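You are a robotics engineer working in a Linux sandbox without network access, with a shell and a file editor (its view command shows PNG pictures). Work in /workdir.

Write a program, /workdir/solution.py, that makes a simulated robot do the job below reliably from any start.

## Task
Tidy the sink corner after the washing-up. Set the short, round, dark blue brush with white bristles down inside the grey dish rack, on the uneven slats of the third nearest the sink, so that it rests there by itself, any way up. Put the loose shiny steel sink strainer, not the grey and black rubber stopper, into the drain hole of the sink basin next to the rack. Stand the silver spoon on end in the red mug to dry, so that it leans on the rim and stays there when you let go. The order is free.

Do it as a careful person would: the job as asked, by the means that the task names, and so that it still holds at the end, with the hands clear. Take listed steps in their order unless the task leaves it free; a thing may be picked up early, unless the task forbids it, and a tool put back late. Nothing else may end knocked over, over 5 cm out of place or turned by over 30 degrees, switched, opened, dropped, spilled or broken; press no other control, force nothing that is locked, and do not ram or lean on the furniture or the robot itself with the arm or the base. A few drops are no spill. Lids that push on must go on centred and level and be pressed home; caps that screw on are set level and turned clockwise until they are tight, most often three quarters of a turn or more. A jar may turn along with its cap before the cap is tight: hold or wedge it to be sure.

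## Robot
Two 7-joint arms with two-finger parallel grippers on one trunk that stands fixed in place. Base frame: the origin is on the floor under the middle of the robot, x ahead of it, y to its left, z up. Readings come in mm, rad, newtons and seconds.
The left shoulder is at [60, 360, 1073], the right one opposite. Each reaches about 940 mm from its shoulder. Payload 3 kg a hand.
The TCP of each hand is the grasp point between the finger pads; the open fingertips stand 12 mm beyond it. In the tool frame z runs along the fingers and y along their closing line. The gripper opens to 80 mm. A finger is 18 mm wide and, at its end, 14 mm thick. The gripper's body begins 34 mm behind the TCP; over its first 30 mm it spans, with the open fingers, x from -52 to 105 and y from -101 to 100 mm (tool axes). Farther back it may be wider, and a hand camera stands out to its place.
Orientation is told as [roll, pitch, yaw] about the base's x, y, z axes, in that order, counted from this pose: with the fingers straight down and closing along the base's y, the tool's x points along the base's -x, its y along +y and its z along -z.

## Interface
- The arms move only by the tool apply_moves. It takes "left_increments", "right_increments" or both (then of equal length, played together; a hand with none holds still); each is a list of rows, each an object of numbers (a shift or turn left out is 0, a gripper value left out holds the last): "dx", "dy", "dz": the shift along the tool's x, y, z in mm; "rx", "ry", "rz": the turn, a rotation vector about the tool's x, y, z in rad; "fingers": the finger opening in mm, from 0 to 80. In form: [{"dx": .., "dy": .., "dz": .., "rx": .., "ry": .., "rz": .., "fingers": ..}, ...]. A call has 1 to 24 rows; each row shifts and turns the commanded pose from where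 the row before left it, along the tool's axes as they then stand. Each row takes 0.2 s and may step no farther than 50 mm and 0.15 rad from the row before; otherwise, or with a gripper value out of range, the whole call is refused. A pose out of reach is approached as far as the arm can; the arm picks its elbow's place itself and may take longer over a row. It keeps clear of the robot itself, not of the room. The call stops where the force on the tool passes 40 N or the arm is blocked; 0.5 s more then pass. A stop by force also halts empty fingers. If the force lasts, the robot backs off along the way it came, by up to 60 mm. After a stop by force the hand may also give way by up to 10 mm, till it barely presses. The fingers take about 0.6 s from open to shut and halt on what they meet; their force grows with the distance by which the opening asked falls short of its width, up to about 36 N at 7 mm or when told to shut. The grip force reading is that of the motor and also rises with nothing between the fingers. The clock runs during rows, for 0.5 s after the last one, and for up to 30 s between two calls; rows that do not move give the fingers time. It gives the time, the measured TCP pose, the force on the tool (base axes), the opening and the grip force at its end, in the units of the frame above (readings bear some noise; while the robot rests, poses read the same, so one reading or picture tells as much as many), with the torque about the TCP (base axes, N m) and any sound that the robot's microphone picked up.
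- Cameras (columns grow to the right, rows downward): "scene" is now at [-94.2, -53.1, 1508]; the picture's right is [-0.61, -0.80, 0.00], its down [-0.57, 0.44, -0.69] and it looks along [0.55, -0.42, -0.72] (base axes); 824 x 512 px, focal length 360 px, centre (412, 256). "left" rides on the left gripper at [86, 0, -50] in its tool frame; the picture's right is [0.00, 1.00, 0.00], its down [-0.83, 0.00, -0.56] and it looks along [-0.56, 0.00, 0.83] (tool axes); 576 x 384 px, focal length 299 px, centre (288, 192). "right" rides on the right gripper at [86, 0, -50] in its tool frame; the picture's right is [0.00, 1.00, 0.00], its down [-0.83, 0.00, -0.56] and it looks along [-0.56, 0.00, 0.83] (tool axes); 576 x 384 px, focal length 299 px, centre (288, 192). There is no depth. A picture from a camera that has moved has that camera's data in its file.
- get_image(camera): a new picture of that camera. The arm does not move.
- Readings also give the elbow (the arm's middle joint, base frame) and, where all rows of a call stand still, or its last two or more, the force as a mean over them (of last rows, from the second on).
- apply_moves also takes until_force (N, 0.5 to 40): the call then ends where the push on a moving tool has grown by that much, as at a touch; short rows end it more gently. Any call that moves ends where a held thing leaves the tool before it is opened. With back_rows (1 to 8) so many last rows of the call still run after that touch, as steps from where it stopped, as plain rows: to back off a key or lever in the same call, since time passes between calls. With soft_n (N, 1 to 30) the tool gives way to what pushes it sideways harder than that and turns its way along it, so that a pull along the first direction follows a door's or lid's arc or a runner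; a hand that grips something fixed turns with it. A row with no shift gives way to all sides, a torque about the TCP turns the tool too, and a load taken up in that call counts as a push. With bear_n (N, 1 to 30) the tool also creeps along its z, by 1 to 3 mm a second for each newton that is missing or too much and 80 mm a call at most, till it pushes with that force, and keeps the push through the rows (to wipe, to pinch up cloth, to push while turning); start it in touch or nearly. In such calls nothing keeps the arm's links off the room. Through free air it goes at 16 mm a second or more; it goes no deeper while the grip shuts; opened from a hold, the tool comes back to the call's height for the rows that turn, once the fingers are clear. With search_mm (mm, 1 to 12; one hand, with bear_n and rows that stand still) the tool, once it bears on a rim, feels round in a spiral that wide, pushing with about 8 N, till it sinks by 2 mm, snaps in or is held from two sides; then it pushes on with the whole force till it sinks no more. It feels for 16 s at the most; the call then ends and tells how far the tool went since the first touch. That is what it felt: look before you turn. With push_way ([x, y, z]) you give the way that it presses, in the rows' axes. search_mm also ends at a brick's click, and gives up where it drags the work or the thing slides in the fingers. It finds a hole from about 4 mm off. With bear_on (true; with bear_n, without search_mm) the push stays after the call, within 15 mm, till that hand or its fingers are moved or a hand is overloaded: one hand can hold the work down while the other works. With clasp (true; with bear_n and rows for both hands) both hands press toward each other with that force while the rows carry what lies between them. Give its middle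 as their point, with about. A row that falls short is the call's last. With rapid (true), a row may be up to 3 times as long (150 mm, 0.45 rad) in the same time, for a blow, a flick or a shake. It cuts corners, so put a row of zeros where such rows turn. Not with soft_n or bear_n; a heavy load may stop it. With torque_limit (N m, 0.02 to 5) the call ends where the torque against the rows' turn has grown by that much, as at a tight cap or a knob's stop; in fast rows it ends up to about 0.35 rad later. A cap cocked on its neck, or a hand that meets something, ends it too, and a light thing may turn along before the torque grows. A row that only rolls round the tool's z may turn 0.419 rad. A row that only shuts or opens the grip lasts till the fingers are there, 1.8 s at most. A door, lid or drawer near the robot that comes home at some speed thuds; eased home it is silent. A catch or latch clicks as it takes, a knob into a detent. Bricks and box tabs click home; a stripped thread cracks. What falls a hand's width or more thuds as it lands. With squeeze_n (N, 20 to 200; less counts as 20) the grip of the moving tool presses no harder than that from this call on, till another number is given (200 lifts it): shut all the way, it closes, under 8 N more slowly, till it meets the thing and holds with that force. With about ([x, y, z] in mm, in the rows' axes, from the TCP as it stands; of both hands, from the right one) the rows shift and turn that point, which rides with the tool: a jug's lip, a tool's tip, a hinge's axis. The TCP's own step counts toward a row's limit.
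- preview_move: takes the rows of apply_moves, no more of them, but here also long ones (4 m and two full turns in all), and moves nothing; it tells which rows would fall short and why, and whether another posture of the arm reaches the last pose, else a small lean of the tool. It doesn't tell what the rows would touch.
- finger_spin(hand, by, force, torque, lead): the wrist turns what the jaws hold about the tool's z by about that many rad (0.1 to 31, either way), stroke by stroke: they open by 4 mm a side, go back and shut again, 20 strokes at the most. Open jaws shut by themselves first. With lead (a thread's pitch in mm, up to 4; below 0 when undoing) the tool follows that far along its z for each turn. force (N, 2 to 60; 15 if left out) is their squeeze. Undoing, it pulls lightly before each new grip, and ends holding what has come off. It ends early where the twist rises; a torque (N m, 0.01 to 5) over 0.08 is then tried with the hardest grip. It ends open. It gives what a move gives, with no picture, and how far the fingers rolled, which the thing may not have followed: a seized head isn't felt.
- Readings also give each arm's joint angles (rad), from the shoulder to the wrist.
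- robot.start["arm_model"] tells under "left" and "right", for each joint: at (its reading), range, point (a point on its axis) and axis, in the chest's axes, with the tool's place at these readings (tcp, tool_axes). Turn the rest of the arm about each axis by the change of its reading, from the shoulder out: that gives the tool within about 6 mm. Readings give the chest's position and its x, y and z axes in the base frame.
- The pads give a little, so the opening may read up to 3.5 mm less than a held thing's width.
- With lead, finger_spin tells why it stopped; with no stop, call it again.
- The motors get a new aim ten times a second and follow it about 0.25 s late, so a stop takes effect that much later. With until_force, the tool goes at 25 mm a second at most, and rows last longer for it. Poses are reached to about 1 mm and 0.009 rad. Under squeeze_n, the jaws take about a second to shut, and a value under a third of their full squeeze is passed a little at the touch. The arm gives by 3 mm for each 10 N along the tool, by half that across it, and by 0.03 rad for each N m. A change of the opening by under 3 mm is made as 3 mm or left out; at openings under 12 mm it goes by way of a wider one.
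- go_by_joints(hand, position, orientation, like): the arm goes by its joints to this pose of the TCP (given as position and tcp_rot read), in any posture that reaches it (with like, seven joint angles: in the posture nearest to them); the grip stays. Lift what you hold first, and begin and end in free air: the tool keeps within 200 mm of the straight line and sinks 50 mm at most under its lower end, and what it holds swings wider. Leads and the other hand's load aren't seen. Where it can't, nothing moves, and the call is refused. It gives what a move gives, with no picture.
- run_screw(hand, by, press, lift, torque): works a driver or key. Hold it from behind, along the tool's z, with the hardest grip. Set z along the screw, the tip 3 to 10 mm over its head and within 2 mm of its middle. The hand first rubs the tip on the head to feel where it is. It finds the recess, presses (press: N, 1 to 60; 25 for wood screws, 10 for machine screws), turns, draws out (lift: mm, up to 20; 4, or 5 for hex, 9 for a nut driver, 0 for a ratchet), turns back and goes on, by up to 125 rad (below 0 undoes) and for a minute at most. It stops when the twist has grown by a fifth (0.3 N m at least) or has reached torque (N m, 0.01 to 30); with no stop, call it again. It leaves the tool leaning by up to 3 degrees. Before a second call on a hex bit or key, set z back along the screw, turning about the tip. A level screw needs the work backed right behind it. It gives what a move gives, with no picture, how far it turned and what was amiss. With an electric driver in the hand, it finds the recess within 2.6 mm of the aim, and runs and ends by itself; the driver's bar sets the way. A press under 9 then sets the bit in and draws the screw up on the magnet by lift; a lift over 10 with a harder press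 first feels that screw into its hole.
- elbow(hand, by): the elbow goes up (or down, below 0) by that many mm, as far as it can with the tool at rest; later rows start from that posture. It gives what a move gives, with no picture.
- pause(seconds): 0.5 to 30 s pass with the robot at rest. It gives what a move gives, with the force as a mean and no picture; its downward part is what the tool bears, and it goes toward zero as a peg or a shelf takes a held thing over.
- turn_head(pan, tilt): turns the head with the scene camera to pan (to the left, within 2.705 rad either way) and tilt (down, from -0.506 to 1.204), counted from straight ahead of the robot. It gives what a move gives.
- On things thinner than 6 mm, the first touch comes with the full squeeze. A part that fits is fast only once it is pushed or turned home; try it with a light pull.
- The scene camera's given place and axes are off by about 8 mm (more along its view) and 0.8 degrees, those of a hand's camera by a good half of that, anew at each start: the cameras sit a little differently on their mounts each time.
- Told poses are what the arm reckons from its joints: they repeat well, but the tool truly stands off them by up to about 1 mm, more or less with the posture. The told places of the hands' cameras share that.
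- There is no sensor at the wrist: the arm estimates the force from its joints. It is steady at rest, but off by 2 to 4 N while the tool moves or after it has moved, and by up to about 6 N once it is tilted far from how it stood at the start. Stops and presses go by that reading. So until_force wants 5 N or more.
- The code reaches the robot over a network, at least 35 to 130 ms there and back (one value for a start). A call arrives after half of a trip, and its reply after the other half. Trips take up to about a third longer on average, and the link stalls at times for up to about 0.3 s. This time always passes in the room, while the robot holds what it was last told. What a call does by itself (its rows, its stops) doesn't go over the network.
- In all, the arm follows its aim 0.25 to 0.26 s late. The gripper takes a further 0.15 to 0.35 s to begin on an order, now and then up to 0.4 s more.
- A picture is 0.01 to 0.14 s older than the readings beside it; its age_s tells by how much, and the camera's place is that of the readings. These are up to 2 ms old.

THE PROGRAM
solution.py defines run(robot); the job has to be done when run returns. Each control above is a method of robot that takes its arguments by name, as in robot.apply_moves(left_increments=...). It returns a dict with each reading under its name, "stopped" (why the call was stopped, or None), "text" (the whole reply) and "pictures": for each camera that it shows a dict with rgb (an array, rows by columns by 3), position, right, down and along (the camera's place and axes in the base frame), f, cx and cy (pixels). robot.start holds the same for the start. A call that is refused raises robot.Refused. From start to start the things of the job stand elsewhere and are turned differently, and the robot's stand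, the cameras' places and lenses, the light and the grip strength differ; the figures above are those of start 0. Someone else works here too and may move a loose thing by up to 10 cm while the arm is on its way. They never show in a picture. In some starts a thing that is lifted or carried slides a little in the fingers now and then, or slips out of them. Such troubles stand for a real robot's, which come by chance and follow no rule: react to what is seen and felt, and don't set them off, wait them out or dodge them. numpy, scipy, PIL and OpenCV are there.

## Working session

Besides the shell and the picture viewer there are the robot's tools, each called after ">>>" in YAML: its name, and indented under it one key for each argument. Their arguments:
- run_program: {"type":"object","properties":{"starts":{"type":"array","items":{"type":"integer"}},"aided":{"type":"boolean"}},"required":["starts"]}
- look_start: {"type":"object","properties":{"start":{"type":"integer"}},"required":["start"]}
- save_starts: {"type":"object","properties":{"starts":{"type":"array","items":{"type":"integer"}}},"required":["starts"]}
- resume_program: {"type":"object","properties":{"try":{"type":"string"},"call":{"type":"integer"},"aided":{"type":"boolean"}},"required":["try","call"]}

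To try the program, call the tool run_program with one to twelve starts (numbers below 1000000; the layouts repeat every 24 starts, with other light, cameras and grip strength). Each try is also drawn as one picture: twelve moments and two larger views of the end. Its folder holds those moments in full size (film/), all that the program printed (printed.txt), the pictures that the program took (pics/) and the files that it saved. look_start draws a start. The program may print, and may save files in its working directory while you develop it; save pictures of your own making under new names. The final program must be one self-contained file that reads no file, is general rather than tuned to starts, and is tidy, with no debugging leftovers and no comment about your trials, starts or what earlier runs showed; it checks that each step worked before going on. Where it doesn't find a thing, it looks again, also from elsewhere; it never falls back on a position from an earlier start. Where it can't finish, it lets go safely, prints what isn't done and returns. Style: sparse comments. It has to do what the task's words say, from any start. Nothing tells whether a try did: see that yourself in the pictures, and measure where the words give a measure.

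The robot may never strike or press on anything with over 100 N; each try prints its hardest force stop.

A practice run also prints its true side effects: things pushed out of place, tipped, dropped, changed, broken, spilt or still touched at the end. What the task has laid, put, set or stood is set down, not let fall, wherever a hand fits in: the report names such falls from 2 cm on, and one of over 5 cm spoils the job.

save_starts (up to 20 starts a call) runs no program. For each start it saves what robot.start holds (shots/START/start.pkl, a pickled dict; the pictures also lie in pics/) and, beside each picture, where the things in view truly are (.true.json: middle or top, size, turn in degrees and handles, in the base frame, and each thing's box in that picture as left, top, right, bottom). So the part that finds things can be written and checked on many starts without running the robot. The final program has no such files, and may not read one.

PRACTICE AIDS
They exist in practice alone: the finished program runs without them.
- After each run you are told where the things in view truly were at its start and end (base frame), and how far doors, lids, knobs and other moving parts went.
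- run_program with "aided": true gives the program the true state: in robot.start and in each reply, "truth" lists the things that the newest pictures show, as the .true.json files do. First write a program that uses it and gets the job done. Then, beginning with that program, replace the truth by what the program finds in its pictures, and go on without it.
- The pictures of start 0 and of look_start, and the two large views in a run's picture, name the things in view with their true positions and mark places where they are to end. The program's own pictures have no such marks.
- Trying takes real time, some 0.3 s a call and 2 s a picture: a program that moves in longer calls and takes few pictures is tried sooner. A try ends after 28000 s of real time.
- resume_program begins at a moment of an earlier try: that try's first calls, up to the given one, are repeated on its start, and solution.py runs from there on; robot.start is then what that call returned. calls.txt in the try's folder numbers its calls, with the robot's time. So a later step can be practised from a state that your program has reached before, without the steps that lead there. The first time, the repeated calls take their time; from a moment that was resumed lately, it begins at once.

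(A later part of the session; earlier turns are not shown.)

```bash
cd /workdir && cat src/things.py src/c_job.py
```

```text
# ---------------------------------------------------------------- the kitchen and its things

KITCHEN_SHAPE = Outline(
    [trace([(343, -600, 105), (343, 885, 105), (343, 885, 0), (-294, 875, 0), (-294, -600, 0)], 20, 0.7),
     trace([(343, 700, 0), (343, 885, 0)], 20),
     trace(frame(-242, 290, -620, 250, 2, 30)[7:21], 20), trace(frame(-200, 190, -180, 195, 0, 60), 20),
     trace(ring(60, -152), 12), trace(ring(43, -155), 12)],
    [(343, y, 75) for y in range(-180, 860, 60)] + [(243, -189, z) for z in range(60, 300, 20)],
    [-0.3 * LIGHT] * 30)
DRAIN_SHAPE = Outline(
    [trace(ring(r, z), 5) for r, z in ((63.5, 14.5), (57.5, 14.5), (43, 10.5), (24, -16.5), (4, -17.5))])
DRAIN_PROFILE = (24, 43, 43.1, 46, 58, 64), (728, 742, 755.5, 759, 759.5, BASIN_Z)
RACK_GAPS = -154.4 + 28.15 * np.arange(12)
RACK_SHAPE = Outline(
    [trace(frame(-152, 162, -177, 177, 0, 20), 8), trace(frame(-161, 171, -187, 199, 48, 24), 8, 1.5)]
    + [trace([(-148, y + side, 0), (158, y + side, 0)], 26, 0.15) for y in RACK_GAPS for side in (-4, 4)],
    [(x, y + side, 0) for x in range(-140, 160, 48) for y in RACK_GAPS for side in (0, 14)],
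    [-0.1 * LIGHT, 0.1 * LIGHT] * 84)
BRUSH_SHAPE = Turned(
    [(0, -55, 0, BLUE), (10, -53.5, 0, BLUE), (16.5, -50, 0, BLUE), (19, -44.5, 0), (19, -41.5, 0.5, BLUE),
     (27, -41, 0, BLUE), (29.3, -38, 0, BLUE), (29.3, -32, 0.7, -LIGHT), (24, -17, 0, -LIGHT),
     (22.5, -10, 0, -LIGHT), (23, -4, 0.7, LIGHT), (27, -2.5, 0, LIGHT), (29.5, 3, 0, LIGHT),
     (29.5, 10, 0, LIGHT), (27, 15, 0.7), (22, 16.5, 0), (0, 17, 0)], 3.5, 0.6)
STRAINER_SHAPE = Turned(
    [(0, -28.5, 0), (3, -28.5, 0), (3, -7, 0, -LIGHT), (14, -6.3, 0, -LIGHT), (21, -3.5, 0, -LIGHT),
     (24, -1, 0.8), (23, 0.5, 0), (33, 3.5, 0), (36.8, 6.5, 0), (37.6, 10, 0), (38, 19.5, 0), (39.2, 20.7, 1),
     (37, 21.2, 0.6), (36.4, 8.8, 0.8), (24, 2, 0), (2.5, 1, 0), (2.5, 19.3, 0), (6.5, 20.5, 0),
     (7.9, 23.5, 2.5), (6, 26.5, 0), (0, 28, 0)], 3.5, 0.1)
STOPPER_SHAPE = Turned(
    [(0, -19, 0), (38, -19, 0), (38, -9, 0), (42, -7.5, 0.5), (42, -3, 1, LIGHT), (33, 6, 1, -LIGHT),
     (29, 12, 0, -LIGHT), (22, 15, 0.5), (20, 17.5, 0.3, -LIGHT), (13, 16, 1), (13, 7, 0), (0, 7, 0)], 4, 0.5)
MUG_SHAPE = Turned(
    [(0, -47, 0), (33, -47, 0.5, RED), (37.5, -41, 0, RED), (39, -20, 0, RED), (39.3, 46, 0), (39, 47.5, 1),
     (36, 47.5, 0.6, -RED), (33.5, -40, 0.4), (0, -40, 0)], 5, 0.7)
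HANDLE_SHAPE = Outline(
    [trace([(42, y, 33), (60, y, 36), (73, y, 22)], 5) for y in (-7, 7)],
    [(48, 0, 31), (60, 0, 31), (70, 0, 20), (70, 0, 5), (62, 0, -10), (48, 0, -22)], [RED] * 6)
SPOON_SIDE = np.array(
    [(-95, 0, -6.5), (-92, 5.8, -7), (-80, 6.6, -7.5), (-70, 6.3, -7.3), (-50, 5.6, -4.5), (-25, 4.2, 0.2),
     (0, 2.9, 4.9), (15, 2.4, 7.6), (26, 3, 7.2), (33, 4.1, 6), (38, 10.6, 5.2), (46, 16.4, 4.2),
     (56, 19.4, 4), (65, 19.5, 4), (76, 17.5, 4.3), (86, 12.5, 5.2), (92, 6.8, 5.6), (94, 0, 5.5)])


def on_spoon(x, y=0):
    return np.stack(np.broadcast_arrays(x, y, np.interp(x, *SPOON_SIDE.T[::2])), -1)


def spoon_edges(bowl):
    return [trace(part * [1, side, 1], 4, weight)
            for side in (1, -1) for part, weight in ((SPOON_SIDE[:9], 1), (SPOON_SIDE[8:], bowl))]


def spoon_spots(*grids):
    return [on_spoon(x, y) for xs, ys in grids for x in xs for y in ys]


ON_SPOON = spoon_spots((range(-84, 24, 9), [0]), ((48, 58, 68, 78), (-9, 0, 9)))
BY_SPOON = spoon_spots(((40, 55, 70, 85), (-30, 30)), ((-80, -50, -20, 10), (-15, 15)), ((-108, 106), (-6, 6)))
SPOON_SHAPE = Outline(spoon_edges(2.5), ON_SPOON + BY_SPOON,
                      [0.55 * ODD] * len(ON_SPOON) + [-0.75 * ODD] * len(BY_SPOON))
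SPOON_OUTLINE = Outline(spoon_edges(3.5))

BOWL = np.array([62.0, 0.0, 0.0])
KNOB = np.array([0.0, 0.0, 23.5])
PIN = np.array([0.0, 0.0, -21.0])
SEATED_Z = 735.0
LEANING_Z = 755.0


@dataclass(eq=False)
class Thing:
    """A loose thing, in its own axes."""
    name: str
    shape: object
    sure: float             # the score from which a fit counts
    play: tuple             # how far a fit may stray from a resting pose, in mm and degrees
    rests: list             # the height of its middle, its roll, its pitch and a step in yaw, for each way to rest
    drums: list             # its bulk as an obstacle
    balls: list = ()        # its bulk as a load
    opening: float = 0
    widths: tuple = ()      # the grip reads between these two while it holds the thing
    squeeze: float = 40
    held_shape: object = None
    loose: tuple = ()       # how far it tends to slide and pivot between the fingers
    tip: tuple = ()         # the point that has to hit its mark
    slack: float = 0        # by how much that point may be off

    def solids(self, pose):
        return [(pose.at + pose.rot @ middle, pose.rot @ axis, *size) for middle, axis, *size in self.drums]

    def bulk(self, pose):
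        balls = np.array(self.balls, float)
        return np.c_[pose.at + balls[:, :3] @ pose.rot.T, balls[:, 3]]

    def resting(self, places, yaws=None):
        poses = [each_with_each(places + UP * height, turn(UP, np.arange(0, 360, step) if yaws is None else yaws)
                                @ turn([0, 1, 0], pitch) @ turn([1, 0, 0], roll))
                 for height, roll, pitch, step in self.rests]
        return map(np.concatenate, zip(*poses))


BRUSH = Thing("brush", BRUSH_SHAPE, 0.55, (5, 5, 5, 10, 10, 0),
              [(29, 0, 90, 20), (55, 0, 0, 360), (48, 0, 180, 360)],
              [((0, 0, -5), UP, 31, 50)], [(0, 0, z, 32) for z in (-28, 0, 22)], 74, (20, 68))
STRAINER = Thing("strainer", STRAINER_SHAPE, 0.28, (5, 5, 5, 10, 10, 0),
                 [(23, 0, 45, 24), (9, 0, 17, 40), (27, 0, 162, 40), (29, 0, 180, 360)],
                 [((0, 0, 8), UP, 40, 15), ((0, 0, 0), UP, 8, 28)], [(0, 0, 8, 41), (0, 0, -22, 8)],
                 24, (1, 19), 40, STRAINER_SHAPE, loose=(4, 1, 4, 1.5, 16, 0), tip=(0, 0, -28), slack=5)
SPOON = Thing("spoon", SPOON_SHAPE, 0.4, (5, 5, 0.7, 8, 1.5, 4),
              [(9, 0, 0, 6), (9, 15, 0, 6), (9, -15, 0, 6), (9, 180, 2, 6)],
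              [((0, 0, 0), (1, 0, 0), 10, 95), ((64, 0, 0), UP, 30, 8)],
              [(x, 0, 0, r) for x, r in ((-88, 10), (-60, 8), (0, 10), (30, 12), (55, 21), (75, 21))],
              24, (0.8, 16), 20, SPOON_OUTLINE, loose=(1.5, 0.8, 1.5, 8, 10, 1), tip=(94.5, 0, 3), slack=9)
MUG = Thing("mug", MUG_SHAPE, 0.36, (5, 5, 1, 0, 0, 0), [(47.5, 0, 0, 360)],
            [((0, 0, 0), UP, 40, 48), ((56, 0, 5), (0, 1, 0), 30, 8)])
STOPPER = Thing("stopper", STOPPER_SHAPE, 0.42, (5, 5, 3, 3, 3, 0), [(16, 0, 0, 360)],
                [((0, 0, 0), UP, 45, 19)])


def in_drain(drain):
    """The strainer's poses from seated to leaning in the drain."""
    places = np.vstack([spread_out(drain + UP * z, 9, 3) for z in np.arange(SEATED_Z, LEANING_Z + 9, 4)])
    axes = [heading(np.arange(0, 360, 450 / tilt), tilt) for tilt in np.arange(0.1, 45, 7)]
    return each_with_each(places, aim(UP, np.vstack(axes)))


def lodged(drain):
    """The poses in which the strainer can come to rest when it falls into the drain's recess."""
    out, tilt, yaw = np.meshgrid(np.arange(0, 70, 3), np.arange(30, 181, 7.5), np.arange(0, 360, 12), indexing="ij")
    rots = aim(UP, heading(yaw, tilt))
    skin = np.vstack([ring(r, h)[::2] for r, h in STRAINER_SHAPE.rh] + [PIN])
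    points = np.moveaxis(np.float32(rots) @ np.float32(skin.T), 3, 0)
    height = (np.interp(np.hypot(points[0] + out[..., None], points[1]), *DRAIN_PROFILE) - points[2]).max(-1)
    steady = height < np.maximum(minimum_filter(height, 3, mode=("nearest", "nearest", "wrap")) + 0.5, BASIN_Z)
    spins = turn(UP, np.arange(0, 360, 8))[:, None]
    at = apply(spins, np.stack([out, 0 * out, height], -1)[steady])
    return drain + at.reshape(-1, 3), (spins @ rots[steady]).reshape(-1, 3, 3)


def standing(up, toward, spin):
    """The spoon's axes with its handle along up and its hollow turned by spin from toward."""
    face = apply(turn(up, spin), across(toward, up))
    return np.stack([-up, np.cross(up, face), face], -1)


def spoon_propped(pictures, room, feet, mug):
    """Fits of the spoon with one end at one of the feet and the other up on the rail, the mug or a wall."""
    runs, stands = np.arange(20.0, 188, 4), []
    for yaw in range(0, 360, 3):
        under = feet[:, None] + np.outer(runs, heading(yaw))
        tops = np.where(np.linalg.norm(flat(under - mug.at), axis=2) < 40, mug.at[2] + 47.5, room.skyline(under))
        lean = np.degrees(np.arctan2(runs, np.minimum(tops - feet[:, 2:], np.sqrt(189 ** 2 - runs ** 2)))).min(1)
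        stands.append(np.c_[feet, heading(yaw, lean)][(lean > 20) & (lean < 68)])
    feet, up = np.hsplit(np.vstack(stands), 2)
    if not len(feet):
        return []
    rots = np.vstack([standing(end * up, UP, spin) for end in (1, -1) for spin in (0, 180)]) @ turn([0, 1, 0], 3.6)
    fits = search(SPOON.shape, pictures, np.tile(feet + 2 * UP + 94.5 * up, (4, 1)), rots, (4, 4, 4, 20, 3, 3))
    return [fit._replace(score=1.15 * fit.score * in_view(SPOON.shape, pictures, fit)) for fit in fits]


def stands_in(spoon, mug):
    tip = spoon.at + spoon.rot @ SPOON.tip
    return spoon.at[2] > MUG_FLOOR_Z + 60 and np.linalg.norm(flat(tip - mug.at)) < 40


def spoon_in_mug(pictures, mug):
    """The best fit of the spoon leaning on the mug's rim, scored to compare with one of it lying."""
    yaw, spin, lean, out = np.array(list(itertools.product(
        range(0, 360, 6), range(0, 360, 90), (14, 19, 24, 29, 34, 38), (30, 34, 38, 42)))).T
    up = heading(yaw, lean)
    rim = mug.at + 47.5 * UP + heading(yaw) * out[:, None]
    poses = rim + up * (93 - 88 / up[:, 2:]), standing(up, -heading(yaw), spin)
    vessel, opening = mug.at + np.vstack([ring(42, 49), ring(42, -47)]), mug.at + ring(33, 47.5)
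    pictures = [picture.past(vessel, opening) for picture in pictures]
    fit = search(SPOON_OUTLINE, pictures, *poses, (3, 3, 3, 20, 5, 5), 2.5, 0.7, 8)[0]
    return fit._replace(score=1.25 * fit.score)


# ---------------------------------------------------------------- grasps and set-downs

def chain(p, rot, first, second, lengths):
    """Poses that back away from p, by two lengths along first and two more along second."""
    a, b, c, d = lengths
    steps = [0 * first, a * first, b * first, b * first + c * second, b * first + (c + d) * second]
    return np.stack([p + step for step in steps], 1), np.repeat(rot[:, None], 5, 1)


ESCAPE = [(-1, 1), (-1, 1), (-0.5, 1)]


def brush_grasp(body, arm, brush):
    """Across the waist, from whatever side is free."""
    axis = brush.rot[:, 2]
    top = across(UP + [1e-3, 0, 0], axis)

    def build(x):
        roll, lean, flip, skew, lift = x.T[:5]
        back = apply(turn(axis, roll), top)
        closing = np.cross(axis, back)
        along = -apply(turn(closing, lean), back)
        rot = turn(back, skew) @ square(along, closing * np.sign(flip)[:, None])
        short = np.maximum(29 + 19 * np.abs(np.sin(np.radians(lean))) - 34 * np.cos(np.radians(lean)), -1.5)
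        p = brush.at - 11 * axis + back * np.minimum(short, 6)[:, None]
        first = across(-rot[:, :, 2] + UP * lift[:, None], rot[:, :, 1])
        slant = angle(along, -UP) if abs(axis[2]) > 0.7 else lean
        cost = (slant / 18) ** 2 + (skew / 6) ** 2 + (np.clip(short, 0, 6) / 3) ** 2
        return *chain(p, rot, first, unit(first + x[:, 5:]), (15, 45, 25, 25)), cost

    span, lean = (180, 75) if abs(axis[2]) > 0.7 else (55, 50)
    bounds = [(-span, span), (-lean, lean), (-1, 1), (-12, 12), (0, 1), *ESCAPE]
    return body.choose(arm, bounds, build, BRUSH.opening, ignore=[BRUSH], touch=9, effort=10)


def brush_set_down(body, arm, held):
    """On its side in the middle of the third of the rack nearest the sink."""
    level = aim(held.rot[:, 2], [0, -1, 0])

    def build(x):
        yaw, roll, dx, dy = x.T
        rot = turn(UP, yaw) @ turn([0, 1, 0], roll) @ level
        middle = body.room.rack + np.stack([dx, dy - 98, 0 * dx + SLATS_Z + 29.5], 1)
        cost = (np.sin(np.radians(yaw)) / 0.35) ** 2 + (dx / 60) ** 2 + (dy / 10) ** 2
        cost += (angle(rot[:, :, 2], -UP) / 20) ** 2
        return *chain(middle - apply(rot, held.at), rot, UP, UP, (30, 55, 25, 25)), cost

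    bounds = [(-180, 180), (-180, 180), (-80, 60), (-15, 15)]
    return body.choose(arm, bounds, build, BRUSH.opening, touch=5, effort=9)


def strainer_grasp(body, arm, strainer):
    """By the knob, as nearly along the strainer's axis as the room allows."""
    axis = strainer.rot[:, 2]

    def build(x):
        off, about, lift = x.T[:3]
        closing = apply(turn(axis, about), strainer.rot[:, 0])
        back = apply(turn(closing, off), axis)
        sin, cos = np.sin(np.radians(off))[:, None], np.cos(np.radians(off))[:, None]
        short = np.maximum(39.2 * np.abs(sin) - 2.8 * cos - 32, -2)
        p = strainer.at + strainer.rot @ KNOB + back * short + np.cross(back, closing) * 2 * sin
        first = unit(back + axis * lift[:, None])
        cost = (np.maximum(np.abs(off) - 45, 0) / 5) ** 2 + np.abs(off) / 10
        return *chain(p, square(-back, closing), first, unit(first + x[:, 3:]), (10, 32, 28, 28)), cost

    bounds = [(-76, 76), (-180, 180), (0, 0.6), *ESCAPE]
    return body.choose(arm, bounds, build, STRAINER.opening, ignore=[STRAINER], touch=12, effort=14, margin=10)


def strainer_set_down(body, arm, held, seat):
    """Upright and down to its seat, or else leaning in the drain so that it can be taken anew."""
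    level = aim(held.rot[:, 2], UP)
    hinge = unit(np.cross(-level[:, 2], UP) + [1e-9, 0, 0])
    off = angle(-level[:, 2], UP)

    def build(x):
        yaw, tilt = x.T[:2]
        rot = turn(UP, yaw) @ turn(hinge, tilt) @ level
        p = body.room.drain + UP * (SEATED_Z if seat else LEANING_Z) - apply(rot, held.at)
        cost = np.zeros(len(x)) if seat else ((tilt - 20) / 6) ** 2
        return *chain(p, rot, UP, unit(UP + x[:, 2:] @ np.eye(2, 3)), (20, 50, 35, 35)), cost

    bounds = [(-180, 180), (0, 0 if seat else off), (-0.6, 0.6), (-0.6, 0.6)]
    return body.choose(arm, bounds, build, STRAINER.opening, touch=30, effort=9, margin=8)


def pin_grasp(body, arm, strainer):
    """An overturned strainer by its pin, from so far to the side that the hand can tip it back."""
    axis = -strainer.rot[:, 2]

    def build(x):
        off, about, lift = x.T[:3]
        closing = apply(turn(axis, about), strainer.rot[:, 0])
        back = apply(turn(closing, -off), axis)
        first = unit(back + axis * lift[:, None])
        p = strainer.at + strainer.rot @ PIN + 3 * back
        cost = ((off - 70) / 8) ** 2
        return *chain(p, square(-back, closing), first, unit(first + x[:, 3:]), (15, 35, 28, 28)), cost

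    bounds = [(20, 70), (-180, 180), (0, 3), *ESCAPE]
    return body.choose(arm, bounds, build, STRAINER.opening, ignore=[STRAINER], touch=12, effort=14, margin=10)


def strainer_tip_back(body, arm, held):
    """On its edge on the basin's floor, leaning toward the pin, so that it settles the right way up."""
    radii, heights = STRAINER_SHAPE.rh.T

    def build(x):
        yaw, lean, roll, dx, dy = x.T[:5]
        back = heading(yaw, lean)
        rot = turn(UP, yaw) @ turn([0, 1, 0], lean) @ turn(UP, roll) @ TOOL_DOWN
        tilt = np.radians(angle(rot @ held.rot[:, 2], UP))[:, None]
        height = BASIN_Z + 5 + (radii * np.sin(tilt) - heights * np.cos(tilt)).max(1)
        middle = body.room.drain + np.stack([dx, dy, height], 1)
        cost = (np.degrees(tilt[:, 0]) / 75) ** 8 + (np.maximum(100 - np.hypot(dx, dy), 0) / 10) ** 2
        return *chain(middle - rot @ held.at, rot, back, unit(UP + back + x[:, 5:]), (20, 50, 30, 30)), cost

    bounds = [(-180, 180), (20, 75), (-60, 60), (-115, 105), (-95, 110), *ESCAPE]
    return body.choose(arm, bounds, build, 70, touch=8, effort=14, margin=10)


def on_handle(spoon, floor, x, flip):
    """The hand at a place on the spoon's handle, tilted and rolled; also how far short the pads' middle stays."""
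    place, tilt, roll = x.T
    ahead = spoon.rot[..., 0]
    side = apply(turn(ahead, roll), unit(np.cross(UP, ahead)))
    along = apply(turn(side, -tilt), np.cross(side, ahead))
    rot = square(along, side * flip)
    handle = spoon.at + apply(spoon.rot, on_spoon(place))
    lowest = floor + 1 + np.abs(rot[:, 2]) @ [9, SPOON.opening / 2 + 10, 12]
    short = np.maximum((lowest - handle[:, 2]) / np.maximum(-along[:, 2], 0.1), 2)
    return handle - along * short[:, None], rot, short - 7 * np.abs(np.tan(np.radians(tilt)))


SPOON_HOLD = np.array([-32.0, 32.0, 0.0])


def spoon_grasp(body, arm, spoon, flip):
    """By the edges of the handle, with the fingers pointing toward the bowl."""
    def build(x):
        p, rot, short = on_handle(spoon, body.room.support(spoon.at), x, flip)
        cost = (((x - SPOON_HOLD) / (6, 9, 4)) ** 2).sum(1) + (np.maximum(short - 6, 0) / 1.2) ** 2
        cost += 8 * (rot[:, :, 0] @ spoon.rot[:, 0] < 0)  # the camera should see the bowl
        return *chain(p, rot, UP, UP, (15, 50, 30, 30)), cost

    bounds = [(-42, -18), (0, 42), (-12, 12)]
    return body.choose(arm, bounds, build, SPOON.opening, ignore=[SPOON], touch=9, effort=7, margin=8)


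def leeway(room, spoon):
    """The level room beside points along the lying spoon."""
    line = spoon.at[..., None, :] + flat(spoon.rot[..., None, :, 0]) * np.linspace(-92, 92, 7)[:, None]
    free = np.minimum(room.gap(line + 35 * UP, [SPOON]), np.minimum(room.over_top(line), room.off_towel(line)))
    return free - 10 * np.abs(room.support(line) - room.support(spoon.at)[..., None])


def cramp(room, spoon):
    """Cost of how little room the lying spoon and the best hold on it have."""
    hand, axes, _ = on_handle(spoon, room.support(spoon.at), SPOON_HOLD + 0 * spoon.at, -1)
    space = room.gap(hand[:, None] + HAND_BALLS[:, :3] @ axes.swapaxes(1, 2), [SPOON]) - HAND_BALLS[:, 3]
    return (np.maximum(30 - leeway(room, spoon).min(1), 0) / 10) ** 2 + (np.maximum(22 - space.min(1), 0) / 4) ** 2


def spoon_slide(body, arm, spoon):
    """The shut fingertips on the spoon's bowl, and the stroke that slides it into the open."""
    room, bowl = body.room, spoon.at + spoon.rot @ BOWL
    wanted = np.minimum(leeway(room, spoon), 32)

    def build(x):
        dx, dy, spin, delay, yaw, lean = x.T
        rot = turn(UP, yaw) @ turn([0, 1, 0], lean) @ TOOL_DOWN
        p = bowl - 12 * rot[:, :, 2] + 9 * rot[:, :, 0] * np.tanh(6 * rot[:, 2, :1])
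        points, rots = chain(p, rot, UP, UP, (18, 50, 30, 30))
        cost = (np.hypot(dx, dy) / 120) ** 2 + (spin / 90) ** 2 + (lean / 15) ** 2
        for share in (0.25, 0.5, 0.75, 1):
            at, turned = bowl + share * x[:, :2] @ np.eye(2, 3), turn(UP, spin * share ** 2 ** delay)
            moved = Pose(at + turned @ (spoon.at - bowl), turned @ spoon.rot)
            cost += (np.maximum(wanted - leeway(room, moved), 0).max(1) / 6) ** 2
            points = np.concatenate([(at + apply(turned, p - bowl))[:, None], points], 1)
            rots = np.concatenate([(turned @ rot)[:, None], rots], 1)
        return points, rots, cost + cramp(room, moved)

    bounds = [(-160, 160), (-220, 220), (-110, 110), (-1, 2), (-180, 180), (-35, 35)]
    plan = body.choose(arm, bounds, build, 0, ignore=[SPOON], touch=9, effort=12, margin=10)
    return plan and (plan._replace(poses=plan.poses[4:]), plan.poses[3::-1])


def spoon_lay_down(body, arm, held):
    """Level on the open counter, not far from the hand."""
    room, face = body.room, turn([1, 0, 0], 180.0 * (held.rot[2, 2] > 0))

    def build(x):
        spoon = Pose(room.drain + flat(x) + UP * (COUNTER_Z + 14), turn(UP, x[:, 2]) @ face)
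        rot = spoon.rot @ held.rot.T
        p = spoon.at - rot @ held.at
        cost = cramp(room, spoon) + (np.maximum(60 - leeway(room, spoon).min(1), 0) / 15) ** 2
        cost += np.linalg.norm(p - body.pose(arm)[0], axis=1) / 30
        return *chain(p, rot, UP, UP, (15, 50, 30, 30)), cost

    return body.choose(arm, [(-250, -110), (300, 640), (-180, 180)], build, SPOON.opening, touch=14, effort=9, margin=8)


def off_the_handle(p, rot):
    """The hand's way out from the standing spoon: back, then up."""
    return [p - back * rot[..., 2] + up * UP for back, up in ((22, 0), (45, 0), (45, 35), (45, 70))]


def spoon_set_down(body, arm, held, mug):
    """Bowl down at one side of the mug's floor, the handle just short of the rim across from it."""
    def build(x):
        yaw, spin, lean = x.T
        out, up = heading(yaw), heading(yaw, lean)
        rot = standing(up, -out, spin) @ held.rot.T
        tip = flat(mug.at) - 14 * out + UP * (MUG_FLOOR_Z + 1)
        p = tip - apply(rot, held.at + held.rot @ SPOON.tip)
        cost = ((lean - 22) / 5) ** 2 + (np.sin(np.radians(spin)) / 0.6) ** 2 + (spin / 130) ** 2
        cost += (np.maximum(70 - body.room.over_top(p), 0) / 30) ** 2
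        way_in = chain(p, rot, unit(UP + 0.16 * out), UP, (25, 70, 35, 30))[0]
        points = np.concatenate([np.stack(off_the_handle(p, rot)[::-1], 1), way_in], 1)
        return points, np.repeat(rot[:, None], 9, 1), cost

    plan = body.choose(arm, [(-180, 180), (-180, 180), (10, 22)], build, SPOON.opening, effort=8)
    return plan and plan._replace(poses=plan.poses[4:])
```

```bash
cd /workdir && sed -n 1,290p src/d_job.py
```

```text
# ---------------------------------------------------------------- looking

class Eyes:
    """Takes pictures from good places."""

    def __init__(self, body):
        self.body = body
        self.head = np.array(body.state["pictures"]["scene"]["position"])
        self.mounts = {}

    def picture(self, camera):
        body, arm = self.body, self.body.arms.get(camera)
        data = body.call("get_image", camera=camera)["pictures"][camera]
        fingers = finger_corners(*body.pose(arm), body.width(arm)) if arm else ()
        return Picture(data, self.mounts.get(camera, np.zeros(6)), fingers)

    def glance(self, target):
        x, y, z = target - self.head
        self.body.call("turn_head", pan=float(np.arctan2(y, x)), tilt=float(min(np.arctan2(-z, np.hypot(x, y)), 1.2)))
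        return self.picture("scene")

    def view(self, arm, target, distance, way=UP, taken=()):
        """A hand camera's picture of the target, from about that way but apart from those taken."""
        room = self.body.room

        def build(x):
            yaw, tilt, roll, far = x.T
            back = heading(yaw, tilt)
            rot = turn(back, roll) @ aim(CAMERA_ALONG, -back)
            sight = target + back[:, None] * (far[:, None] * np.linspace(0.3, 1, 6))[..., None]
            cost = (angle(back, way) / 22) ** 2 + ((far - distance) / 25) ** 2
            cost += (np.maximum(25 - room.gap(sight, ignore=[SPOON, STRAINER]).min(1), 0) / 6) ** 2
            for picture in taken:
                cost += (np.maximum(40 - angle(back, -picture.axes[:, 2]), 0) / 7) ** 2
            return (sight[:, -1] - rot @ CAMERA_AT)[:, None], rot[:, None], cost

        bounds = [(-180, 180), (0, 65), (-180, 180), (0.8 * distance, 1.5 * distance)]
        plan = self.body.choose(arm, bounds, build, 80, margin=30, stay=1.2)
        if plan is None:
            raise OutOfSight(f"the {arm.side} hand finds no place to look from")
        self.body.travel(arm, plan.q)
        return self.picture(arm.side)

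    def views(self, arm, target, distance, way=UP, taken=()):
        first = self.view(arm, target, distance, way, taken)
        return [first, self.view(arm, target, distance, way, [first])]

    def calibrate(self, arm):
        """Find how the arm's camera sits on its mount; gives the pictures of the counter that it took."""
        middle = self.body.room.drain + [-160, 480, COUNTER_Z]
        pictures, offset = [], None
        for y, distance in ((-80, 300), (10, 210), (90, 300), (-40, 230), (50, 260)):
            pictures.append(self.view(arm, middle + [-10, y, 0], distance, UP, pictures[-3:]))
            offset = mount_offset(pictures, middle) if len(pictures) > 2 else None
            if offset is not None:
                break
        self.mounts[arm.side] = np.zeros(6) if offset is None else offset
        for picture in pictures:
            picture.mount(self.mounts[arm.side])
        return pictures


# ---------------------------------------------------------------- the job

STATIONS = np.array([(225, 0, MAT_Z), (-170, 370, COUNTER_Z), (-170, 620, COUNTER_Z), (0, 0, BASIN_Z),
                     (105, 400, SLATS_Z), (-230, 100, DECK_Z), (50, 770, COUNTER_Z)])
NO_TURN = np.eye(3)[None]
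Load = namedtuple("Load", "thing grasp width held")


class Job:
    def __init__(self, robot):
        self.body = Body(robot)
        self.eyes = Eyes(self.body)
        self.room = None
        self.arm = None
        self.load = None
        self.places = {}
        self.checked = {}
        self.spoon_tried = False
        self.slides = 0

    # ------------------------------------------------------------ getting ready

    def clear_view(self):
        """Draw both hands back and out to the sides."""
        rows = {}
        for arm, side in zip(self.body.arms.values(), (-1, 1)):
            p, rot = self.body.pose(arm)
            back, out = np.array([300, p[1], 1250]), np.array([280, 600 * side, 1220])
            rows[f"{arm.side}_increments"] = [dict(zip(("dx", "dy", "dz"), (rot.T @ leg / n).tolist()))
                                              for leg, n in ((back - p, 9), (out - back, 15)) for _ in range(n)]
        self.body.call("apply_moves", **rows)

    def find_kitchen(self):
        pictures = [self.eyes.picture("scene")]
        poses = each_with_each(spread_out(np.array([600, -350, COUNTER_Z]), (300, 600), 10), NO_TURN)
        for y in (-100, 400, -600):
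            pictures.append(self.eyes.glance(np.array([600, y, COUNTER_Z])))
            fit = search(KITCHEN_SHAPE, pictures, *poses, (20, 20, 15, 1, 1, 1), 12, 3)[0]
            if fit.score > 0.5:
                self.room = self.body.room = Room(fit.at)
                return
        raise Trouble("the sink was not found")

    def find_fixture(self, name, shape, middle, distance):
        pictures = []
        for half in (51, 99, 150):
            pictures += self.eyes.views(self.arm, middle, distance)
            poses = each_with_each(spread_out(middle, half, 3), NO_TURN)
            fit = max(search(shape, pictures, *poses, (2, 2, 1, 0, 0, 1), 2, count=8),
                      key=lambda fit: fit.score - np.linalg.norm(fit.at - middle) / 1000)
            if fit.score > 0.28:
                return flat(fit.at)
        raise Trouble(f"the {name} was not found")

    def survey(self):
        self.clear_view()
        self.find_kitchen()
        room = self.room
        counter = room.drain + [-100, 450, COUNTER_Z]
        self.spot(MUG, [self.eyes.glance(counter)], counter, (200, 420))
        self.use(self.body.arms["right"])
        room.drain = self.find_fixture("drain", DRAIN_SHAPE, room.drain + UP * DRAIN_Z, 240)
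        room.rack = self.find_fixture("rack", RACK_SHAPE, Room(room.drain).rack + UP * SLATS_Z, 370)
        ledge = room.drain + [220, 40, MAT_Z]
        pictures = self.eyes.views(self.arm, ledge, 340)
        for thing in (STOPPER, BRUSH, STRAINER):
            self.spot(thing, pictures, ledge, (110, 220))

    def park(self):
        """Move the working arm out of the other's way and the head's view."""
        if self.arm is None:
            return
        side = [1, 1 if self.arm.side == "left" else -1, 1]

        def build(x):
            cost = ((x[:, :3] - [280, 600, 1200]) ** 2).sum(1) / 100 ** 2 + (x[:, 3] / 60) ** 2
            return (x[:, :3] * side)[:, None], (turn(UP, x[:, 3]) @ TOOL_DOWN)[:, None], cost

        sights = [(self.eyes.head, self.room.drain + station) for station in STATIONS[:4]]
        bounds = [(150, 420), (450, 800), (1120, 1320), (-90, 90)]
        plan = self.body.choose(self.arm, bounds, build, 80, margin=50, sights=sights)
        if plan is None:
            raise Trouble(f"no place to park the {self.arm.side} arm")
        self.body.travel(self.arm, plan.q)
        self.arm = None

    def use(self, arm):
        if arm is not self.arm:
            self.park()
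            self.arm = arm
        if arm.side not in self.eyes.mounts:
            pictures = self.eyes.calibrate(arm)
            if SPOON not in self.places:
                self.spot(SPOON, pictures, self.room.drain + [-170, 540, COUNTER_Z], (120, 300))

    def look_at(self, target, distance, way=UP, taken=()):
        """Two pictures from the nearer hand."""
        self.use(min(self.body.arms.values(),
                     key=lambda arm: np.linalg.norm(flat(target - arm.shoulder)) - 300 * (arm is self.arm)))
        if self.body.width(self.arm) < 70:
            self.body.grip(self.arm, 80)
        return self.eyes.views(self.arm, target, distance, way, taken)

    # ------------------------------------------------------------ finding things

    def note(self, thing, pose):
        self.places[thing] = pose
        self.room.things[thing] = thing.solids(pose)

    def seek(self, thing, pictures, middle, half):
        """The best fit of a thing at rest round the middle."""
        room = self.room
        places = spread_out(middle, half, 6)
        places[:, 2] = room.support(places)
        free = (room.over_top(places) > 0) & (room.gap(places + 25 * UP, ignore=[thing]) > 3)
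        free &= np.linalg.norm(flat(places) - room.drain, axis=1) > 70
        if thing is STRAINER and STOPPER in self.places:
            free &= np.linalg.norm(flat(places - self.places[STOPPER].at), axis=1) > 50
        fits = [Fit(middle, np.eye(3), 0)]
        if free.any():
            fits += search(thing.shape, pictures, *thing.resting(places[free]), thing.play)
        if thing is STRAINER and np.linalg.norm(flat(middle) - room.drain) < 150:
            for poses in (in_drain(room.drain), lodged(room.drain)):
                fits += search(thing.shape, pictures, *poses, np.multiply(thing.play, 0.5), 1.5, count=8)
        if thing is SPOON:
            at, rot, _ = max(fits, key=lambda fit: fit.score)
            yaws = np.degrees(np.arctan2(rot[1, 0], rot[0, 0])) + np.array([-2, 0, 2])
            poses = SPOON.resting(spread_out(flat(at) + UP * room.support(at), 14, 2), yaws)
            fits += search(SPOON.shape, pictures, *poses, np.multiply(SPOON.play, 0.5), 1.5, count=8)
        if thing is SPOON and self.spoon_tried:
            mug = self.seek(MUG, pictures, self.places[MUG].at, 114)
            if mug.score > MUG.sure:
                fits.append(spoon_in_mug(pictures, mug))
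            if max(fit.score for fit in fits) < 1.1 * SPOON.sure:
                fits += spoon_propped(pictures, room, places[free], self.places[MUG])
        fit = max(fits, key=lambda fit: fit.score)
        if thing is MUG:
            poses = each_with_each(fit.at[None], turn(UP, np.arange(0, 360, 6)))
            fit = fit._replace(rot=poses[1][match(HANDLE_SHAPE, pictures, *poses, 3).argmax()])
        return fit

    def spot(self, thing, pictures, middle, half):
        """Note where the thing seems to be in pictures from afar."""
        fit = self.seek(thing, pictures, middle, half)
        if fit.score > 0.8 * thing.sure:
            self.note(thing, fit)

    def inspect(self, thing, guess):
        """Measure the thing from close by; tells whether it is round about the guess."""
        earlier = []
        for _ in range(4):
            way = unit(UP + guess.rot[:, 2] * (thing is STRAINER and guess.rot[2, 2] > 0))
            pictures = self.look_at(guess.at, 190 if thing in (BRUSH, STRAINER) else 230, way, earlier)
            fit = self.seek(thing, earlier + pictures, guess.at, 114)
            if fit.score > thing.sure * (0.9 if earlier else 1.1) and np.linalg.norm(fit.at - guess.at) < 60:
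                self.note(thing, fit)
                return True
            if fit.score > 0.8 * thing.sure:
                guess = fit
            elif earlier:
                break
            earlier = pictures
        return False

    def find(self, thing):
        """Look where the thing was last, then all over the corner."""
        last = self.places.get(thing)
        with contextlib.suppress(OutOfSight):
            if last and self.inspect(thing, last):
                return self.places[thing]
        stations = self.room.drain + STATIONS
        start = last.at if last else stations[1 if thing in (SPOON, MUG) else 0]
        for station in sorted(stations, key=lambda station: np.linalg.norm(flat(station - start))):
            with contextlib.suppress(OutOfSight):
                guess = self.seek(thing, self.look_at(station, 320), station, 198)
                if guess.score > 0.75 * thing.sure and self.inspect(thing, guess):
                    return self.places[thing]
        raise NotFound(f"the {thing.name} was not found")

    def confirm(self, thing):
        """Make sure that the thing still lies where it was measured."""
        pose, picture = self.places[thing], self.eyes.picture(self.arm.side)
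        fit = refine(thing.shape, [picture], pose, np.multiply(thing.play, 0.3), (1.5, 0.8))
        before = self.checked.get(thing)
        disproved = before is not None and np.linalg.norm(before - pose.at) < 4
        if not disproved and (fit.score < 0.8 * thing.sure or np.linalg.norm(fit.at - pose.at) > 6):
            self.checked[thing] = pose.at
            raise Trouble(f"the {thing.name} is not where it was")

    # ------------------------------------------------------------ holding things

    def hold(self, load):
        self.load, self.arm.load = load, load.thing.bulk(load.held)

    def let_go(self, width=None):
        """Open the fingers and note where the load has gone."""
        thing, held = self.load.thing, self.load.held
        p, rot = self.body.pose(self.arm)
        self.load, self.arm.load = None, np.zeros((0, 4))
        self.note(thing, Pose(p + rot @ held.at, rot @ held.rot))
        self.body.grip(self.arm, width or thing.opening)

    def check_grip(self):
        if not self.load or self.body.width(self.arm) > self.load.thing.widths[0]:
            return
        thing = self.load.thing
        self.let_go()
        below = flat(self.places[thing].at)
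        self.note(thing, Pose(below + UP * (self.room.support(below) + thing.rests[0][0]), self.places[thing].rot))
        raise Trouble(f"the {thing.name} has slipped out of the fingers")

    def check_load(self):
        """See how the load sits between the fingers; tells whether that has changed."""
        self.check_grip()
        thing, held = self.load.thing, self.load.held
        if not thing.loose:
            return False
        (p, rot), pictures = self.body.pose(self.arm), [self.eyes.picture(self.arm.side)]
        known = Pose(p + rot @ held.at, rot @ held.rot)
        pinch = ([0, 0, 6] - held.at) @ held.rot
        tried = displaced(known, rng.normal(size=(12000, 6)) * thing.loose, pinch)
        play = np.maximum(np.divide(thing.loose, 4), 0.4)

        def strayed(fit, point):
            return np.linalg.norm(fit.at - known.at + (fit.rot - known.rot) @ point)
```

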